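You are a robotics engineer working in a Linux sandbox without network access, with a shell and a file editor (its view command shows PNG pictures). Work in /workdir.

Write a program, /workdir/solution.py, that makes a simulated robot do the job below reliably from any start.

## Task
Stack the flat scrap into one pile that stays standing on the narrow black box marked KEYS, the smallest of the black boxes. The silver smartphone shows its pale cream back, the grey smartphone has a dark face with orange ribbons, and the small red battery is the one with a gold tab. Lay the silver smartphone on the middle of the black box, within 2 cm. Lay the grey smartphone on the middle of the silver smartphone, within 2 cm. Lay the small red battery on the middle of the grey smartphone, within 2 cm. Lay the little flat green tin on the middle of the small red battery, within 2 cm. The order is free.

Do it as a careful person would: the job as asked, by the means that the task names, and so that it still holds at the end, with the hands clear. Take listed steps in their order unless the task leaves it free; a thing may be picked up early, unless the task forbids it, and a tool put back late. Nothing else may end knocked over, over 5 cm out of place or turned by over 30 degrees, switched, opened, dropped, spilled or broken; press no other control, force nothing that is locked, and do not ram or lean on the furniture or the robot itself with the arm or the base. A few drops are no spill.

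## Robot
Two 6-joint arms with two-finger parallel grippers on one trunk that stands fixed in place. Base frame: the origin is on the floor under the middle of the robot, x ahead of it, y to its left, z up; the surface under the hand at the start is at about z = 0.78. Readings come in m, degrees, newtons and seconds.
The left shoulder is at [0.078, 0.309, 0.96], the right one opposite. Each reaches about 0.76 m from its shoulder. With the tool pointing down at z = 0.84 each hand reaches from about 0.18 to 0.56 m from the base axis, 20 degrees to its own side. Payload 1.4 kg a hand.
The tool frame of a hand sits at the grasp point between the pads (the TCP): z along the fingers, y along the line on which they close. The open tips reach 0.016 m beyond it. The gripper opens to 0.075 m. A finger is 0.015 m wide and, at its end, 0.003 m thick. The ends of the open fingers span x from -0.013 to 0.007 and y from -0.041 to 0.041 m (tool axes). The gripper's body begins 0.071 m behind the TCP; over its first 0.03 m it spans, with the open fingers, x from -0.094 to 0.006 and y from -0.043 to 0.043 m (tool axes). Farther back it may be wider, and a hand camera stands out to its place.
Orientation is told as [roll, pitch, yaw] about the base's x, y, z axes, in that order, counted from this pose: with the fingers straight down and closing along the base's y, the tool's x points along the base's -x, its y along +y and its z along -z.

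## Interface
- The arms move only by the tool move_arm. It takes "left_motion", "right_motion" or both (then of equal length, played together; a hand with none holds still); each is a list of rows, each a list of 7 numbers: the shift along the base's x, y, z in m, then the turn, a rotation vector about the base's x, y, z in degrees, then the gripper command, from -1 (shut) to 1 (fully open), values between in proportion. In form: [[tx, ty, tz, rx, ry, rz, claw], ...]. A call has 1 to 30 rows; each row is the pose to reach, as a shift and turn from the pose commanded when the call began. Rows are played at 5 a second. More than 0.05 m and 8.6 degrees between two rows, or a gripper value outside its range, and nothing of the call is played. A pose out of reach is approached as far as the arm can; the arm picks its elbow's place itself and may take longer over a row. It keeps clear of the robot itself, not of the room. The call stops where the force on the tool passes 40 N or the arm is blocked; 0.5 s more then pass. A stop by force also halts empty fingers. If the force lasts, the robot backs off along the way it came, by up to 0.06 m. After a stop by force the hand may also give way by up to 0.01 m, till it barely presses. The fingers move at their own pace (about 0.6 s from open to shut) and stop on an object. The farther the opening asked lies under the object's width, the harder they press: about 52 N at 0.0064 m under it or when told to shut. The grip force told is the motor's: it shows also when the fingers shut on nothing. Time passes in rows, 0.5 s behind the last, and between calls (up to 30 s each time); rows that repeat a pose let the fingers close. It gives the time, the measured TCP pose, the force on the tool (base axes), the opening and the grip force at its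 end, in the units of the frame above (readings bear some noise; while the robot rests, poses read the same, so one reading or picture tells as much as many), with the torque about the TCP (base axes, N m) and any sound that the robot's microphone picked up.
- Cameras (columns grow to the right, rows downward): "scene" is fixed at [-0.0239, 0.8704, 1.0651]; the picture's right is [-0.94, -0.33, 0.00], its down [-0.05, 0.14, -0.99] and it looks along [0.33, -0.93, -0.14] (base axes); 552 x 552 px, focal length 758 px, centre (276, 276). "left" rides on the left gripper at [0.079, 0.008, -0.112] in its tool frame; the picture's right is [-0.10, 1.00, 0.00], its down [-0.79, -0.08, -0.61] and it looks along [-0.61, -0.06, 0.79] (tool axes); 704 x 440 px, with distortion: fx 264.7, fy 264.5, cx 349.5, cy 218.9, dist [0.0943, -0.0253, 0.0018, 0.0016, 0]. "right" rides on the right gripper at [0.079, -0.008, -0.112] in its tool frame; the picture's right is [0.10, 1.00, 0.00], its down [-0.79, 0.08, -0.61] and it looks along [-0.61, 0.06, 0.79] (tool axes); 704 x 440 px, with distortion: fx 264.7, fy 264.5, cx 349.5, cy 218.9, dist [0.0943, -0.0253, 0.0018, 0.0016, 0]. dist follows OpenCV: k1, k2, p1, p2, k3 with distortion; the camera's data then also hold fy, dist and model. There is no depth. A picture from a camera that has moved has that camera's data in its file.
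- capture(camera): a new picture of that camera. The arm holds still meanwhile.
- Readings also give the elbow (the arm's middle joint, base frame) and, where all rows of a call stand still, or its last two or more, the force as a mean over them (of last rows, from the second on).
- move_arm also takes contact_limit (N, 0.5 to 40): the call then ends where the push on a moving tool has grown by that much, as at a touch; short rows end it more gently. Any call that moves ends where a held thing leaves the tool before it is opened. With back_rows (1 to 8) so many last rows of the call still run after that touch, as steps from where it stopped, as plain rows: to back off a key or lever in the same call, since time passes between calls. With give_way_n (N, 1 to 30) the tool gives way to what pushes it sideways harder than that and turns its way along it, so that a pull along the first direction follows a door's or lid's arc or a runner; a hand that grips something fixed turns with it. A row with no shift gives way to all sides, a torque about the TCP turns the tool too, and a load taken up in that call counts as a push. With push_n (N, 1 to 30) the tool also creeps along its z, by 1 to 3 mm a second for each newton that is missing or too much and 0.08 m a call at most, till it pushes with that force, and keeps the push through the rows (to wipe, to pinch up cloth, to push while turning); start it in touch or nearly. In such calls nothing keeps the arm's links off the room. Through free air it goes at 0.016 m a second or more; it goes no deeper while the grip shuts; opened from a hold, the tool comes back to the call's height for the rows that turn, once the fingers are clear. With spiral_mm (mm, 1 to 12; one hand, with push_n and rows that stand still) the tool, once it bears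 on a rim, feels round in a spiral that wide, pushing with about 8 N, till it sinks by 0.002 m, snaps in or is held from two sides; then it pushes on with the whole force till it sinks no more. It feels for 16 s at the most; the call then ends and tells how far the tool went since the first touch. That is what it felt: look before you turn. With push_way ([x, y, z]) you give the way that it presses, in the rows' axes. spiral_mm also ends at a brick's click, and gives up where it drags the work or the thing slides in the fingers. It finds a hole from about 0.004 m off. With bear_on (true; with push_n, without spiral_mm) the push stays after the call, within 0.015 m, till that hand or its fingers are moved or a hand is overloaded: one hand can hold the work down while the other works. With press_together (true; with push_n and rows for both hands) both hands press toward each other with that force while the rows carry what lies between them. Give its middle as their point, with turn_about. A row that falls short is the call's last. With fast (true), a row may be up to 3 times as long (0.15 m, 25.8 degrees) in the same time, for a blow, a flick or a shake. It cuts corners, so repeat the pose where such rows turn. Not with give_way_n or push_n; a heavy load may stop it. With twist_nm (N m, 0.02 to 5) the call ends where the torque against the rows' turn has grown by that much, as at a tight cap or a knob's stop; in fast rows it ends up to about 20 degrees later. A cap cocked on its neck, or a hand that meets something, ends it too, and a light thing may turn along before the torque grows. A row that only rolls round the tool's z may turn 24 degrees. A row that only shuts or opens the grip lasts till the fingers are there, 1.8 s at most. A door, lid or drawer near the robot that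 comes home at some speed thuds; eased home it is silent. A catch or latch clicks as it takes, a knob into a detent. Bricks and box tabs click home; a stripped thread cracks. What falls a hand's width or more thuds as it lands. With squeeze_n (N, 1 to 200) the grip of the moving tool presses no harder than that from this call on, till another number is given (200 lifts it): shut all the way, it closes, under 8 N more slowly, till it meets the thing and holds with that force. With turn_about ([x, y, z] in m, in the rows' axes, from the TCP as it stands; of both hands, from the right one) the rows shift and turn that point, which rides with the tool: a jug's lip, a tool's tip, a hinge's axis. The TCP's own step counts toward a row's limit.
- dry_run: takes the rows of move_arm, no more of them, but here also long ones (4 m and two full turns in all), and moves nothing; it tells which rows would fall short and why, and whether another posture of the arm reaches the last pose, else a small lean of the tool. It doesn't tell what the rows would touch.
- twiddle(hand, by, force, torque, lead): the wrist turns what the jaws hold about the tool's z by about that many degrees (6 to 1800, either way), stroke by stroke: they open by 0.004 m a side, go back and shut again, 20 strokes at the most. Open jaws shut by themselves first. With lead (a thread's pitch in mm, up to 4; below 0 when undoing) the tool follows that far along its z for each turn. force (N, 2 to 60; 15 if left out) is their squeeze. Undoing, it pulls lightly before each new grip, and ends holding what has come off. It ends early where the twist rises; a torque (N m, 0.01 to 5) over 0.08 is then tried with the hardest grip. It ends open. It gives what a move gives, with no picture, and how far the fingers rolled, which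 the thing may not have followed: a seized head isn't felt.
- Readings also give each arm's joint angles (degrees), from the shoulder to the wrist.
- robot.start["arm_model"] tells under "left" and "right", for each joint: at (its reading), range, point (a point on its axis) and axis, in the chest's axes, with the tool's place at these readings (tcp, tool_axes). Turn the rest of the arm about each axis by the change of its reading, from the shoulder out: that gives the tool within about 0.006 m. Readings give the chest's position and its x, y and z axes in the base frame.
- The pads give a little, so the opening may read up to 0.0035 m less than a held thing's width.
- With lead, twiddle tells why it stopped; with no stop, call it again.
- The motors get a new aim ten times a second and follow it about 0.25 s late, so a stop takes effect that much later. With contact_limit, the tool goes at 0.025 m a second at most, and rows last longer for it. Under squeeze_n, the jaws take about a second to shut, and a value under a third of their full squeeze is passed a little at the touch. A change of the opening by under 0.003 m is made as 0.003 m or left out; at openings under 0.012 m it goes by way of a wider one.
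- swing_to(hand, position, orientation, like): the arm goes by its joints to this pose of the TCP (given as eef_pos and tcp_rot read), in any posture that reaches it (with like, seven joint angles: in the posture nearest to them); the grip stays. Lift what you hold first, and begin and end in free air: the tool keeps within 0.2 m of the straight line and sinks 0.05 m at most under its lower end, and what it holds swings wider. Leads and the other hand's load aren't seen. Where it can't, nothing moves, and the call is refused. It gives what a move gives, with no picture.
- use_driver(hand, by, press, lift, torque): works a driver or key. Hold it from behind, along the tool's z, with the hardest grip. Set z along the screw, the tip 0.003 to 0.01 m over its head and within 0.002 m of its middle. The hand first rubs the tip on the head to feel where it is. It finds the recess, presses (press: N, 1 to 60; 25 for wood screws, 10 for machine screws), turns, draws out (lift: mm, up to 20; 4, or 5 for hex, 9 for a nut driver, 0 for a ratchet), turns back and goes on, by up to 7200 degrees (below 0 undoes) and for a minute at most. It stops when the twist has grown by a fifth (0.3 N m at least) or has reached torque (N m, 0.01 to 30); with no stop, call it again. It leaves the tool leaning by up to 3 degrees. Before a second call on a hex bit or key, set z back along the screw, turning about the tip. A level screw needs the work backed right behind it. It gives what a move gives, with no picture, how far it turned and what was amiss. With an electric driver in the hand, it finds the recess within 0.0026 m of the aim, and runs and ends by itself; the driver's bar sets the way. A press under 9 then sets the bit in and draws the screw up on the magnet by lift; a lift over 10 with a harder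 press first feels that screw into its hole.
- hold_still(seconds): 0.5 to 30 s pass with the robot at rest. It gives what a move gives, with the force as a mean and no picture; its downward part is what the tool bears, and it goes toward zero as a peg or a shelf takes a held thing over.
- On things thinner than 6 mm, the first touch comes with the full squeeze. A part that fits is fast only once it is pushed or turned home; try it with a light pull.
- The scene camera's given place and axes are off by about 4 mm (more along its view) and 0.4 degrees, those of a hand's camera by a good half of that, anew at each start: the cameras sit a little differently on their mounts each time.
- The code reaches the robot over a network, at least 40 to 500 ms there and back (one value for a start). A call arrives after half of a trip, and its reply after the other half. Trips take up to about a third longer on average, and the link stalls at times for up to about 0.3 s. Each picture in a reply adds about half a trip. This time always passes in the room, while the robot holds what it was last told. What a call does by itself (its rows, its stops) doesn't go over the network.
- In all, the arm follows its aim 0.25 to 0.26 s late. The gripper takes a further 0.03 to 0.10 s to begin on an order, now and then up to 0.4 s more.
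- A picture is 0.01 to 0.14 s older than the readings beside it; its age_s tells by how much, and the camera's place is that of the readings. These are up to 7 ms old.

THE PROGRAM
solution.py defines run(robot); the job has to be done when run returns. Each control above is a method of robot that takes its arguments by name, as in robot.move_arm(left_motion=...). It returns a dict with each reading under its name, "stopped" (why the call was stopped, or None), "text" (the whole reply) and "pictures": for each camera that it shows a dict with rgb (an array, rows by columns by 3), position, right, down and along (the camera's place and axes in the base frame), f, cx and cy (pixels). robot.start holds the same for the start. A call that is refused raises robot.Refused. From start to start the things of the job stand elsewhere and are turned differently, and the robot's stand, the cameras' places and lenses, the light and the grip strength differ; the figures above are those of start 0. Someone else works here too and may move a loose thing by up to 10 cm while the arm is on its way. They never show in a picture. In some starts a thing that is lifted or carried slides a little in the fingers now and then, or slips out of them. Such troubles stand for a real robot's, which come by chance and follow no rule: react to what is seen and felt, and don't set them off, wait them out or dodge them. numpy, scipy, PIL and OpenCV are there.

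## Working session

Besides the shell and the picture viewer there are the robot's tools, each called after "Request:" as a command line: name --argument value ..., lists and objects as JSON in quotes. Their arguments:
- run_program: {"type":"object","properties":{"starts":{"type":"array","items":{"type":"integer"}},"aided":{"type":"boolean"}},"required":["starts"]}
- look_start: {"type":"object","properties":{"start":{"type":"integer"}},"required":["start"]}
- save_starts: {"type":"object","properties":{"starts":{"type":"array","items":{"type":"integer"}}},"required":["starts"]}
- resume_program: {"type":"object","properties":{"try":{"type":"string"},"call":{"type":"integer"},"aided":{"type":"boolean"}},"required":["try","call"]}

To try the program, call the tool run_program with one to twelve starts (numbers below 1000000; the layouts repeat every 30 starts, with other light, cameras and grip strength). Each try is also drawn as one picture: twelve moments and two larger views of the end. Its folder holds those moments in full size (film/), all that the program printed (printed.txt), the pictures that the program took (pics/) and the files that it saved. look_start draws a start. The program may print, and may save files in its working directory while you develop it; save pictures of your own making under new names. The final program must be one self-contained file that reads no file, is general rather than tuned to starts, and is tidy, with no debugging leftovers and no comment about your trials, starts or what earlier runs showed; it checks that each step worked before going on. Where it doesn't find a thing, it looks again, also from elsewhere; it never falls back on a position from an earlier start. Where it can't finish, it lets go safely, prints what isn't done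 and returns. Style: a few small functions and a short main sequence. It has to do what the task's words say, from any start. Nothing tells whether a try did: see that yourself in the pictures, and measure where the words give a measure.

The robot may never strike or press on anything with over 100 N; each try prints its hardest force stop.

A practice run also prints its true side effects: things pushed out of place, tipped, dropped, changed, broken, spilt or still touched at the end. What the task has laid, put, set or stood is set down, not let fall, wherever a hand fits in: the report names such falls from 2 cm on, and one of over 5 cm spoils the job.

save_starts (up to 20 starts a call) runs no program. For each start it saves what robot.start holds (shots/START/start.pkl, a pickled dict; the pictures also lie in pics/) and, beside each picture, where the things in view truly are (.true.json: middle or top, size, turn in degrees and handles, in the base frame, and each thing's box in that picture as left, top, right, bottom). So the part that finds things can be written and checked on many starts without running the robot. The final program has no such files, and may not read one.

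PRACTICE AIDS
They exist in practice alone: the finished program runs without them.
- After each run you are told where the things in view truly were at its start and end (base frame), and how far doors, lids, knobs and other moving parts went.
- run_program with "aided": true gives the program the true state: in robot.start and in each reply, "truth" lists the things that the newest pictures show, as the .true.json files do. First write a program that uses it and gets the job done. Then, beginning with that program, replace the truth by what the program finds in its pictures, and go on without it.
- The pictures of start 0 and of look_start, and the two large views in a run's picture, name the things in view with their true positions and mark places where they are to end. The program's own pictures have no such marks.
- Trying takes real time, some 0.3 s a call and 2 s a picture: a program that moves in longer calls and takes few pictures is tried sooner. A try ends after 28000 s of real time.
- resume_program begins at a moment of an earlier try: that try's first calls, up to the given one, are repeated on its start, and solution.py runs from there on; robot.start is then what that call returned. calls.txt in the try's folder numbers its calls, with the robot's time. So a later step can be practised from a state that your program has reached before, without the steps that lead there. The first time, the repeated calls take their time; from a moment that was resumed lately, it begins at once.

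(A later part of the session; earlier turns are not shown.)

```bash
cd /workdir && sed -n 330,680p main.py
```

```text
        change = np.clip(np.linalg.lstsq(slopes, wanted / max(likeness, 0.5) - now, rcond=None)[0], -5, 5)
        pose = pose @ nudge(np.eye(4), change @ steps)
        if abs(change).max() < 0.2:
            break
    return likeness, pose


def fit(views, name, pose, ways=LYING):
    """How well a thing's model matches near this pose at best, and where."""
    for blur in (2, 7), (1, 4), (1, 4):
        likeness, pose = fit_once(views, name, pose, ways, blur)
    return likeness * (pose[2, 3] > BENCH), pose


def guesses(views, name, front, near, reach=1):
    """The likeliest few poses of a thing behind the bench's front edge, level with a pose and within reach of it."""
    def summed(image, kernel):
        return cv2.filter2D(image, -1, kernel, borderType=cv2.BORDER_CONSTANT)

    grid = mesh(front + np.arange(0, 0.42, 0.002), np.arange(-0.42, 0.42, 0.002), near[2, 3])
    total, weights = np.zeros(grid.shape, np.float32), np.full(grid.shape[:2], 1e-6, np.float32)
    for view in views:
        rgb, seen = view.sample(grid)
        weight = seen / np.linalg.norm(grid - view.pose[:3, 3], axis=2) ** 3
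        total += contrast(rgb, seen, 0.8, 4) * weight[..., None]
        weights += weight
    top = total / weights[..., None]
    half = np.full(2, 2 * int(np.hypot(*SIZE[name][:2]) * 250 + 4))
    scores = []
    for yaw in range(0, 360, 10):
        rgb, area = paint(moved(level(0, 0, 0, yaw), FACES[name]), np.array([0, 0, 1e4]), half)
        model, area = (contrast(rgb, np.ones_like(area), 1.6, 8) * area[..., None])[::2, ::2], area[::2, ::2]
        match = sum(summed(top[..., c], model[..., c]) for c in range(3))
        energy = summed((top ** 2).sum(2), area.astype(np.float32)) + 0.015 * area.sum()
        scores.append(match / np.linalg.norm(model) / np.sqrt(energy))
    scores = np.array(scores) * (np.linalg.norm(grid - near[:3, 3], axis=2) < reach)
    for _ in range(8):
        k, i, j = np.unravel_index(scores.argmax(), scores.shape)
        scores[np.arange(k - 3, k + 4) % 36, max(i - 5, 0):i + 6, max(j - 5, 0):j + 6] = 0
        yield level(*grid[i, j], 10 * k)


def locate(views, name, searches, least=SEEN):
    """A thing's pose, from one set of guesses after the other till it shows plainly; None if it isn't seen.

    It is taken to be tilted only where that matches far better."""
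    best = 0, None
    for poses in searches:
        lying = max((fit(views, name, pose) for pose in poses), key=first_item)
        if lying[0] > max(least, best[0] + 0.03):
            best = lying
        if 0.2 < lying[0] < PLAIN:
            tilted = fit(views, name, lying[1], LOOSE)
            if tilted[0] > max(least, lying[0] + 0.15, best[0] + 0.15):
                best = tilted
        if best[0] >= PLAIN:
            break
    return best[1]


def body_under(display):
    """A guess at the pose of the grey phone's body, where the display hides it."""
    x, y, z = display[:3, 3]
    return level(x, y, max(z - SIZE["display"][2], BENCH + SIZE["phone body"][2]), heading(display))


# ---------------------------------------------------------------- the arms

class Arm:
    """One arm, commanded in true poses: it keeps the error of its readings as last seen."""

    def __init__(self, robot, name, side):
        self.robot, self.name, self.side = robot, name, side
        self.base = np.array([0.06, 0.3 * side, 0.96])
        self.reply = robot.start
        self.error, self.opening, self.pinch = np.zeros(6), WIDE, None
        self.height_doubt = 0.008  # of the finger tips, till they have felt the bench
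        camera = robot.start["pictures"][name]
        axes = Rotation.from_matrix(np.array([camera[k] for k in ("right", "down", "along")]).T).as_matrix()
        self.mount = inv(frame(camera["position"], axes)) @ self.read_pose()  # the hand in its camera's frame

    def read_pose(self):
        roll, pitch, yaw = self.reply[self.name + "_tcp_rot"]
        return hand_pose(self.reply[self.name + "_eef_pos"], yaw, -pitch, roll)

    def pose(self):
        return nudge(self.read_pose(), self.error)

    def gap(self):
        return self.reply[self.name + "_opening"]

    def view(self):
        return View(self.robot.capture(camera=self.name)["pictures"][self.name], self)

    def correct(self, shift):
        """Takes note that the fingers lie this far from where the hand's camera puts them."""
        self.mount = self.mount @ frame(shift @ self.pose()[:3, :3])
        self.error[:3] += shift

    def strains(self, pose):
        """How near the arm is to full stretch, the wrist's bend, full fold and the wrist's twist; 1 is the limit."""
        pose = nudge(pose, -self.error)
        wrist = apply(pose, np.array([-0.044, 0, -0.166])) - self.base
        radius = np.linalg.norm(wrist[:2])
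        out = wrist[:2] / radius
        pitch = np.arctan2(pose[2, 2], pose[:2, 2] @ out)
        r, z = radius - 0.02 - 0.074 * np.cos(pitch), wrist[2] - 0.074 * np.sin(pitch)
        stretch = np.hypot(r, z) / 0.516
        bend = np.degrees(np.arctan2(z, r) - np.arccos(min(stretch, 1)) - pitch)
        twist = np.degrees(np.arccos(np.clip(pose[:3, 0] @ np.r_[out * np.sin(pitch), -np.cos(pitch)], -1, 1)))
        return (stretch - 0.88) / 0.105, (bend - 80) / 19, (0.3 - stretch) / 0.1, (twist - 94) / 15

    def within_reach(self, pose):
        """The pose, drawn in toward the arm's base as far as the reach needs."""
        inward = unit(self.base[:2] - pose[:2, 3])
        nearer = (level(*(inward * d), 0) @ pose for d in np.arange(0, 0.2, 0.002))
        return next((p for p in nearer if max(self.strains(p)[:2]) <= 1), pose)

    def coordinates(self, pose):
        """Position, yaw, lean and roll, with the yaw counted the way round that the wrist can go."""
        yaw, pitch, roll = Rotation.from_matrix(pose[:3, :3] @ DOWN).as_euler("ZYX", degrees=True)
        x, y, _ = pose[:3, 3] - self.base
        back = np.degrees(np.arctan2(y, x)) - 180
        return np.r_[pose[:3, 3], back + (yaw - back) % 360, -pitch, roll]

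    def check(self, reply):
        """Takes a call's readings: it must have run through, and gripping fingers must have kept their gap."""
        self.reply = reply
        if self.pinch and abs(self.gap() - self.pinch) > 0.0009:
            self.pinch = None
            raise Setback(f"the {self.name} hand has lost its hold")
        if reply["stopped"]:
            raise Setback(f"the {self.name} arm stopped: {reply['stopped']}")

    def play(self, poses):
        """Plays poses as steps from where the hand is now."""
        steps = [offset(pose, self.pose()) for pose in poses]
        lead_in = int(max(np.linalg.norm(steps[0][:3]) / 0.045, np.linalg.norm(steps[0][3:]) / 0.14))
        steps[:1] = np.linspace(0, steps[0], lead_in + 2)[1:]
        rows = [[*s[:3], *np.degrees(s[3:]), 2 * self.opening / WIDE - 1] for s in steps]
        try:
            self.check(self.robot.move_arm(**{self.name + "_motion": rows}))
        except self.robot.Refused as refusal:
            raise Setback(f"a move was refused: {refusal}")

    def rest(self):
        """Waits till the arm has stopped swaying, so that pictures and readings agree."""
        for _ in range(8):
            before = self.pose()
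            self.check(self.robot.hold_still(seconds=0.5))
            if np.linalg.norm(offset(self.pose(), before)[:3]) < 0.0005:
                break

    def move(self, goal, pace):
        """Eases along a straight line, which is bent inward where it leaves the reach."""
        line = np.linspace(self.coordinates(self.pose()), self.coordinates(goal), 20)
        line[1:, :3] = [self.within_reach(hand_pose(p[:3], *p[3:]))[:3, 3] for p in line[1:]]
        steps = np.diff(line, axis=0)
        along = np.cumsum(np.maximum(np.linalg.norm(steps[:, :3], axis=1) / pace, abs(steps[:, 3:]).sum(1) / 7) + 1e-6)
        path, rows = interp1d(np.r_[0, along / along[-1]], line, axis=0), np.pi / 2 * along[-1]
        legs = int(rows / 26) + 1
        shares = np.sin(np.linspace(0, np.pi / 2, int(rows / legs) + 2)[1:]) ** 2
        for leg in range(legs):
            self.play([hand_pose(p[:3], *p[3:]) for p in path((leg + np.r_[shares, 1]) / legs)])

    def settle(self, goal):
        """Moves to a pose and takes up what the soft joints leave over."""
        goal = self.within_reach(goal)
        for _ in range(4):
            self.move(goal, 0.012)
            rest = offset(goal, self.pose())
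            if np.linalg.norm(rest[:3]) < 0.0015 and np.linalg.norm(rest[3:]) < 0.012:
                break

    def travel(self, goal, height, opening=None):
        """Goes up and over the goal: the finger tips at least this high above the bench, the camera above the beam."""
        def aloft(pose):
            return raised(pose, max(0, height - tip_height(pose), BEAM_TOP + 0.025 - apply(pose, CAMERA)[2]))

        start = aloft(self.pose())
        for _ in range(3):
            if start[2, 3] - self.pose()[2, 3] > 0.005:
                self.move(start, 0.015)
        self.opening = opening or self.opening
        if goal is not None:
            self.move(aloft(goal), 0.03)
        self.rest()

    def lower(self, goal, depth):
        """Sinks to this pose and up to depth beyond. If it comes to bear on something, it eases off and says so."""
        push = 0
        while (height := self.pose()[2, 3] - goal[2, 3]) > -depth:
            force = self.reply[self.name + "_wrist_force"][2]
            if push >= np.clip(0.004 + 2 * height, 0.004, 0.02) or push and force > 7:
                self.play([raised(self.pose(), push)] * 2)
                return True
            step = np.clip(height / 2.5, 0.002, 0.006)
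            astray = apart(self.pose(), goal) > 0.004 and push < 1.5 * step
            steer = height > 0.004 and (astray or not push)
            self.play([raised(goal, height - step) if steer else raised(self.pose(), -step)] * 2)
            push = push + step if self.pose()[2, 3] - goal[2, 3] > height - 0.3 * step else 0
        return False

    def lift(self, height):
        """Rises in steps so short that the joints' friction can't draw the hand sideways."""
        start = self.pose()
        for _ in range(20):
            risen = self.pose()[2, 3] - start[2, 3]
            if risen >= height:
                break
            self.play([raised(start, risen + np.clip(height, 0.0012, 0.004))] * 2)

    def set_opening(self, opening):
        self.opening, self.pinch = opening, None
        self.play([self.pose()] * 6)

    def park(self):
        rest = hand_pose([0.28, 0.42 * self.side, 0.98])
        if apart(self.pose(), rest) > 0.05:
            self.travel(rest, 0.1)


# ---------------------------------------------------------------- planning

LEANS = {0: 0, 10: 0.5, 20: 1, 30: 1.5, 38: 3.2, 45: 5}  # degrees, and what each costs
STEADY_LEAN = 30  # a hand that leans farther creeps forward as it sets a thing down
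RIBBON, RIBBON_WIDTH = level(-0.017, 0.012, 0.0145, -20), 0.009  # the crown of the arch on the display


@dataclass
class Grip:
    name: str
    arm: Arm
    pose: np.ndarray  # of the hand, in the thing's frame
    lean: float
    width: float
    opening: float
    cost: float


def grips(name, arms):
    """The ways to pinch a thing at its middle, the finger tips level with its underside; the display by its ribbon."""
    length, width, depth = SIZE[name]
    spot, turns = level(0, 0, -depth), range(0, 360, 90 if length < 0.06 else 180)
    if name == "display":
        spot, width = RIBBON @ level(0, 0, -0.0095, 107), RIBBON_WIDTH
    for arm, turn, lean, play in itertools.product(arms, turns, LEANS, (0.022, 0.012)):
        hand = hand_pose([0, 0, 0], 0, lean)
        pose = spot @ level(0, 0, 0, turn) @ frame([-0.005, 0, 0] - apply(hand, TIP)) @ hand
        across = length if turn % 180 else width
        yield Grip(name, arm, pose, lean, across, across + play, LEANS[lean] + turn % 180 / 180 + 1.5 * (play < 0.02))


def blocks(things, but):
    """The other things as upright blocks: pose of the top, and half length and width."""
    for name, pose in things.items():
        if name != but:
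            yield pose, np.array(SIZE[name][:2]) / 2
            if name in ("grey phone", "display"):
                yield pose @ RIBBON, np.array([RIBBON_WIDTH / 2, 0.015])


def face_points(name, z, margin=0):
    return mesh(*(np.linspace(-1, 1, 15) * (size / 2 + margin) for size in SIZE[name][:2]), z)


def clearance(things, name, points):
    """How far points in a thing's frame keep from whatever stands higher than its underside."""
    pose = things[name]
    gaps = [np.linalg.norm(np.maximum(np.c_[abs(p[:, :2]) - half, p[:, 2]], 0), axis=1).min()
            for top, half in blocks(things, name) if top[2, 3] > pose[2, 3] - SIZE[name][2] + 0.003
            for p in [apply(inv(top) @ pose, points.reshape(-1, 3))]]
    return min(gaps, default=1)


def headroom(things, name):
    """How far sideways a thing keeps from whatever lies on it or hangs over it."""
    above = {n: pose for n, pose in things.items() if pose[2, 3] - SIZE[n][2] > things[name][2, 3] - 0.003}
    return clearance(above | {name: things[name]}, name, face_points(name, 0)) if above else 1


def grip_cost(things, grip, least_room=0.002):
    """How awkward a grip is where its thing lies: infinite if the hand doesn't reach or fit, or can't lift it out."""
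    hand = things[grip.name] @ grip.pose
    strain = max(0, *grip.arm.strains(raised(hand, 0.015)))
    if strain > 1:
        return np.inf
    points = apply(grip.pose, hand_points(grip.opening))
    room = min(clearance(things, grip.name, points), headroom(things, grip.name) - 0.002, beam_room(hand))
    return np.inf if room < least_room else grip.cost + 4 * strain ** 2 + 500 * max(0.008 - room, 0)


def takeable(things, ways):
    return [grip for grip in ways if grip_cost(things, grip) < np.inf]


def lies_on_pile(things, name, leeway):
    x, y, z = (inv(things[BELOW[name]]) @ things[name])[:3, 3]
    return np.hypot(x, y) < leeway and abs(z - SIZE[name][2]) < 0.004 and things[name][2, 2] > 0.99


def piled(things):
    """The names of the things that lie on the pile, from the box up; the last one only if it is well centred."""
    names = list(itertools.takewhile(lambda n: n in things and (n == "box" or lies_on_pile(things, n, 0.019)), PILE))
    return names[:-1] if names[1:] and not lies_on_pile(things, names[-1], LEEWAY[names[-1]]) else names


def pile_goal(things, name, shift=0, turn=0):
    return things[BELOW[name]] @ level(shift, -0.2 * shift, SIZE[name][2], turn)


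def crowding(things, name, ways):
    """How awkward a pile that goes on from this thing would make it to take the later things near it."""
    cost = 0
    for later in PILE[PILE.index(name) + 1:]:
        if later in things and apart(things[later], things[name]) < 0.13:
            cost += min(grip_cost(things, grip, 0.006) for grip in ways[later])
        things = things | {later: pile_goal(things, later)}
    return cost


def pile_goals(things, name, ways):
    """The poses that a thing can have on the pile, each with a cost that favours the middle, room and lying in line."""
    line = things["box" if name == "grey phone" else BELOW[name]][:3, 0]
    for shift, turn in itertools.product(SHIFTS.get(name, [0]), range(0, 360, 15)):
        after = things | {name: pile_goal(things, name, shift, turn)}
        room = clearance(after, name, face_points(name, -SIZE[name][2]))
        if room > 0.006:
            cost = 400 * shift + 2 * abs(after[name][:3, 1] @ line) + 300 * max(0.011 - room, 0)
            yield cost + crowding(after, name, ways), after[name]


def stacking_goals(things, name, ways):
    """Where a thing belongs, with costs: on the pile, or for the display on the phone's body, the same way round."""
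    if name != "display":
        return pile_goals(things, name, ways)
    return [(0, pile_goal(things, name, 0, 180 * (things[name][:3, 0] @ things[BELOW[name]][:3, 0] < 0)))]


def free_spots(things, name, front):
    """Poses on the open bench, clear of the other things and the pile, each with a cost that favours the middle."""
    def radius(n):
        return np.hypot(*SIZE["silver phone" if n == "box" else n][:2]) / 2

    spots = [level(front + x, y, BENCH + SIZE[name][2])
             for x in np.arange(0.015 + radius(name), 0.27 - radius(name), 0.02) for y in np.arange(-0.3, 0.25, 0.02)]
    spots = [spot for spot in spots
             if all(apart(spot, pose) > radius(name) + radius(n) + 0.01 for n, pose in things.items() if n != name)]
    spots = sorted(((10 * apart(spot, level(0.3, 0, 0)), spot) for spot in spots), key=first_item)
    turns = [heading(things[name])] if name == "display" else range(0, 360, 45)
    return [(cost, spot @ level(0, 0, 0, turn)) for cost, spot in spots[:40:2] for turn in turns]
```

```bash
cd /workdir && sed -n 680,1000p main.py
```

```text
    return [(cost, spot @ level(0, 0, 0, turn)) for cost, spot in spots[:40:2] for turn in turns]


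def cheapest(options):
    """The option of least finite cost, or None."""
    return min((option for option in options if option[0] < np.inf), key=first_item, default=None)


def deliveries(things, ways, goals):
    """For each of the grips that can lay its thing at one of the goals: the cost, the grip and that goal."""
    goals = [(cost, goal) for cost, goal in goals if cost < np.inf]
    best = (cheapest((cost + grip_cost(things | {grip.name: goal}, grip), grip, goal) for cost, goal in goals)
            for grip in ways)
    return [option for option in best if option]


def best_move(things, options):
    return cheapest((cost + grip_cost(things, grip), grip, goal) for cost, grip, goal in options)


def move_aside(things, name, ways, front):
    """The best move of a thing to a free spot, or None."""
    return best_move(things, deliveries(things, takeable(things, ways[name]), free_spots(things, name, front)))


def move_on(things, name, ways, front):
    """The best move of a thing to the pile, else to a spot from which another grip gets it there, or None."""
    onward = deliveries(things, ways[name], stacking_goals(things, name, ways))
    onward = [option for option in onward if option[1].lean <= STEADY_LEAN] or onward
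    if (move := best_move(things, onward)) or not takeable(things, ways[name]):
        return move
    spots = [(cost + then[0], spot) for cost, spot in free_spots(things, name, front)
             if (then := best_move(things | {name: spot}, onward))]
    return best_move(things, deliveries(things, takeable(things, ways[name]), spots))


def moves(things, name, ways, front):
    """Moves that bring a thing nearer the pile: its own, that of a neighbour in its way, that of the pile's top."""
    def without(names):
        return {n: pose for n, pose in things.items() if n not in names}

    yield move_on(things, name, ways, front)
    pile = piled(things)
    loose = [n for n in PILE[1:] if n in things and n != name and (n not in pile or name == "display")]
    for count in range(1, len(loose) + 1):
        for others in itertools.combinations(loose, count):
            if move_on(without(others), name, ways, front):
                yield from (move_aside(things, other, ways, front) for other in others)
    if any(takeable(without(pile[1:]), ways[n]) and not takeable(things, ways[n]) for n in {name, *loose} - {*pile}):
        yield move_aside(things, pile[-1], ways, front)


def plan(things, name, ways, front):
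    """The grip and goal of the next move, or None."""
    return next((move[1:] for move in moves(things, name, ways, front) if move), None)


# ---------------------------------------------------------------- the job

class Job:
    def __init__(self, robot):
        self.arms = [Arm(robot, "right", -1), Arm(robot, "left", 1)]
        self.map, self.front = [], None
        self.ways = {name: list(grips(name, self.arms)) for name in BELOW}
        self.things, self.last_seen, self.held = {}, {}, None
        self.mishaps = 0  # with the grey phone

    def in_parts(self):
        """Whether the display is taken to have slid on the grey phone, so that it has to be laid back first."""
        return self.mishaps > 1

    def look(self, arm):
        view = arm.view()
        if len(align([view], self.map)):
            arm.error = offset(view.hand(), arm.read_pose())
        return view

    def survey(self, shift):
        """Looks over the bench with both hands' cameras, from places moved by shift, and finds the things."""
        views, readings = [], []
        self.arms[1].park()
        for arm in self.arms:
            for x, y, z, lean in (0.28, 0.05, 0.97, 0), (0.45, 0.13, 0.96, 10), (0.29, 0.24, 0.98, 0):
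                arm.travel(hand_pose([x + shift[0], (y + shift[1]) * arm.side, z], 0, lean), 0.1, WIDE)
                views.append(arm.view())
                readings.append(arm.read_pose())
            arm.park()
        specks = align(views, self.map)
        if len(specks) < 200:
            raise Setback("the bench isn't seen")
        if not self.map:
            self.map, self.front = views, np.percentile(specks[:, 0], 0.3)
        for arm, view, reading in zip(self.arms, views[::3], readings[::3]):
            arm.error = offset(view.hand(), reading)
        self.last_seen |= self.things
        self.things = self.find_all(views)

    def find_all(self, views):
        """Finds the things from the top of the pile down. What is hidden by others is taken to have stayed."""
        found = {}
        for name in reversed(IN_PARTS if self.in_parts() else PILE):
            last = self.last_seen.get(name)
            near = [] if last is None else [pose for pose in found.values() if apart(pose, last) < 0.05]
            if any(pose[2, 3] > last[2, 3] + 0.003 for pose in near):
                likeness, pose = fit(views, name, last)
                pose = pose if likeness > 0.6 else last
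            else:
                pose = locate(views, name, self.searches(views, name))
            if pose is not None or near and name == "box":
                found[name] = last if pose is None else pose
        if "display" in found:
            found.setdefault("phone body", body_under(found["display"]))
        return found

    def searches(self, views, name):
        """Sets of guesses at a thing's pose: where it was, moved along with the pile, on the bench, on other things."""
        depth, known = SIZE[name][2], self.last_seen
        if name in known:
            yield [known[name]]
        if name in piled(known)[1:]:
            yield guesses(views, name, self.front, known[name], 0.13)
        if name == "display":
            yield guesses(views, name, self.front, level(0, 0, BENCH + SIZE["grey phone"][2]))
        yield guesses(views, name, self.front, level(0, 0, BENCH + depth))
        if name != "box":
            for top, _ in blocks(known, name):
                yield guesses(views, name, self.front, raised(top, depth), 0.06)

    def confirm(self, view, name):
        """Sees whether a thing is still in its place, and notes where it is now."""
        last = self.things[name]
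        pose = locate([view], name, [[last], guesses([view], name, self.front, last, 0.13)])
        if pose is not None:
            self.things[name] = pose
        return pose is not None and not differ(pose, last)

    def pick(self, grip):
        name, arm = grip.name, grip.arm
        arm.travel(self.things[name] @ grip.pose, 0.075, grip.opening)
        for height in 0.035, 0.015, None:
            if not self.confirm(self.look(arm), name):
                raise Setback(f"the {name} has moved")
            if height:
                arm.settle(raised(self.things[name] @ grip.pose, height))
        self.held = grip
        too_high = self.straddle(grip)
        arm.set_opening(grip.width - BITE)
        slack = 0.001 if name == "grey phone" else 0.004  # its display alone is only a little narrower
        likeness, pose = fit([self.look(arm)], name, self.things[name])
        if likeness < FAINT or abs(arm.gap() - grip.width + 0.0006) > slack:
            raise Setback(f"the fingers missed the {name}")
        across = arm.pose()[:3, 1]
        arm.correct(across * (across @ (pose @ grip.pose - arm.pose())[:3, 3]) - [0, 0, too_high])
        if too_high:
            arm.height_doubt = 0.003
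        self.held, arm.pinch = replace(grip, pose=inv(pose) @ arm.pose()), arm.gap()
        arm.lift(0.008)

    def straddle(self, grip):
        """Lowers the open fingers beside a thing, till their tips touch the bench or nearly what it lies on.

        Returns how much too high the tips are reckoned, where the bench has shown that."""
        arm, goal, too_high = grip.arm, self.things[grip.name] @ grip.pose, 0
        if tip_height(goal) > 0.003:
            arm.lower(raised(goal, 0.0025), 0)
        elif not arm.lower(goal, 0.01):
            raise Setback("the fingers don't feel the bench")
        elif tip_height(arm.pose()) < arm.height_doubt:
            too_high = tip_height(arm.pose())
        if arm.pose()[2, 3] - too_high - goal[2, 3] > np.clip(0.65 * SIZE[grip.name][2], 0.003, 0.0045):
            raise Setback("something is in the fingers' way")
        return too_high

    def watch_hold(self):
        """Takes a picture, notes how the held thing has slid in the fingers, and masks it in that picture."""
        name, arm = self.held.name, self.held.arm
        view = self.look(arm)
        pose = locate([view], name, [[view.hand() @ inv(self.held.pose)]], FAINT)
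        if pose is None:
            raise Setback(f"the {name} has slid in the fingers")
        self.held = replace(self.held, pose=inv(pose) @ view.hand())
        view.hide(apply(pose, np.vstack([face for _, face in FACES[name]]) / 1000))
        return view

    def carrying_height(self):
        """The height of the finger tips at which the held thing clears all others, though the arm dips on its way."""
        name, hand = self.held.name, self.held.arm.pose()
        underside = apply(hand @ inv(self.held.pose), face_points(name, -SIZE[name][2]))
        highest = max((top[2, 3] for top, _ in blocks(self.things, name)), default=BENCH)
        return highest + 0.023 + tip_height(hand) - underside[..., 2].min()

    def carry(self, hand):
        self.held.arm.travel(hand, self.carrying_height())

    def viewpoint(self, view, hand, name, tried):
        """An untried place over the bench, near a pose of the hand, from which a thing shows past the held one."""
        def cost(pose):
            hidden = 1 - view.sample(apply(view.hand() @ inv(pose), top))[1].mean()
            detour = 10 * (apart(view.hand(), pose) + apart(pose, hand)) + abs(offset(pose, hand)[5])
            distance = 10 * apart(pose @ inv(view.mount), self.things[name])
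            strain = max(0, *self.held.arm.strains(pose))
            return 10 * hidden + detour + distance + strain ** 4 + 5 * any(apart(pose, old) < 0.05 for old in tried)

        top = apply(self.things[name], face_points(name, 0, 0.01))
        shifts, rise = np.linspace(-0.105, 0.105, 15), self.carrying_height() - tip_height(hand)
        places = [nudge(hand, np.array([x, y, rise, 0, 0, turn]))
                  for x in shifts for y in shifts for turn in (-0.5, 0, 0.5)]
        return min((pose for pose in places if pose[0, 3] > self.front + 0.025), key=cost, default=hand)

    def aim(self):
        """The held thing's goal on the pile, after a fresh look at the pile from beside it."""
        name, support = self.held.name, BELOW[self.held.name]
        self.held.arm.rest()
        view, tried = self.watch_hold(), []
        for _ in range(4):
            options = deliveries(self.things, [self.held], stacking_goals(self.things, name, self.ways))
            if not options:
                break
            goal, last = options[0][2], self.things[support]
            tried.append(self.viewpoint(view, goal @ self.held.pose, support, tried))
            self.carry(tried[-1])
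            view = self.watch_hold()
            if self.confirm(view, support):
                return self.things[support] @ inv(last) @ goal
        raise Setback(f"the {support} isn't where the {name} can be laid on it")

    def place(self, goal):
        name, arm = self.held.name, self.held.arm
        self.carry(goal @ self.held.pose)
        for height in 0.02, 0.013:
            arm.settle(raised(goal @ self.held.pose, height))
            self.watch_hold()
        hand, origin = goal @ self.held.pose, self.things[name]
        self.things[name] = goal
        if not arm.lower(hand, 0.005) or arm.pose()[2, 3] > hand[2, 3] + 0.007:
            self.things[name] = origin
            raise Setback(f"the {name} doesn't come to rest at the right height")
        self.let_go()
        if not self.confirm(self.look(arm), name):
            raise Setback(f"the {name} has not stayed where it was laid")

    def let_go(self):
        """Opens the hand, with the finger tips raised just enough not to drag what is under them, and leaves."""
        arm = self.held.arm
        arm.lift(0.0008)
        arm.set_opening(min(arm.gap() + 0.014, self.held.opening))
        self.held = None
        arm.lift(0.008)
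        arm.travel(None, tip_height(arm.pose()) + 0.03)

    def put_down(self):
        """Lays whatever is still in a hand back in its place if that is near, else on a free spot of the bench."""
        if not self.held:
            return
        name, arm = self.held.name, self.held.arm
        self.mishaps += name == "grey phone"
        arm.rest()
        if arm.gap() > arm.opening + 0.003:
            if np.linalg.norm(offset(arm.pose(), self.things[name] @ self.held.pose)[:3]) > 0.016:
                spots = deliveries(self.things, [self.held], free_spots(self.things, name, self.front))
                goal = spots[0][2] if spots else self.things[name]
                arm.lift(0.008)
                self.carry(goal @ self.held.pose)
                self.look(arm)
                self.things[name] = goal
            arm.lower(self.things[name] @ self.held.pose, 0.03)
        self.let_go()

    def transfer(self, grip, goal):
        """Moves a thing to a spot on the bench, or onto the thing that it belongs on."""
        stacking = goal[2, 3] - SIZE[grip.name][2] > BENCH + 0.003
        grip.cost += 0.5  # so that a grip which keeps failing gives way to others
        for arm in self.arms:
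            if arm is not grip.arm:
                arm.park()
        self.pick(grip)
        self.place(self.aim() if stacking else goal)
        if stacking and grip.name == "display":
            del self.things["phone body"]
            self.things["grey phone"], self.mishaps = self.things.pop("display"), 0

    def missing(self):
        return PILE[len(piled(self.things)):]

    def build(self):
        """Moves things till the pile is whole."""
        for _ in range(10):
            if not self.missing():
                return
            name = "display" if self.in_parts() else self.missing()[0]
            move = name in self.things and plan(self.things, name, self.ways, self.front)
            if not move:
                self.mishaps = 0
                raise Setback(f"the {name} isn't seen or can't be taken")
            self.transfer(*move)


def run(robot):
    job = Job(robot)
    for shift in [(0, 0), (0, 0), (-0.03, 0.04), (0.02, -0.04)] * 4:
        try:
            job.put_down()
            job.survey(shift)
            if not job.missing():
                print("The pile stands.")
                return
            job.build()
        except Setback as setback:
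            print(f"Setback: {setback}.")
    for step in job.put_down, job.put_down, *(arm.park for arm in job.arms):
        with contextlib.suppress(Setback):
            step()
    print("Not done: the pile is unchecked or lacks these things:", *job.missing(), sep="\n  ")
```

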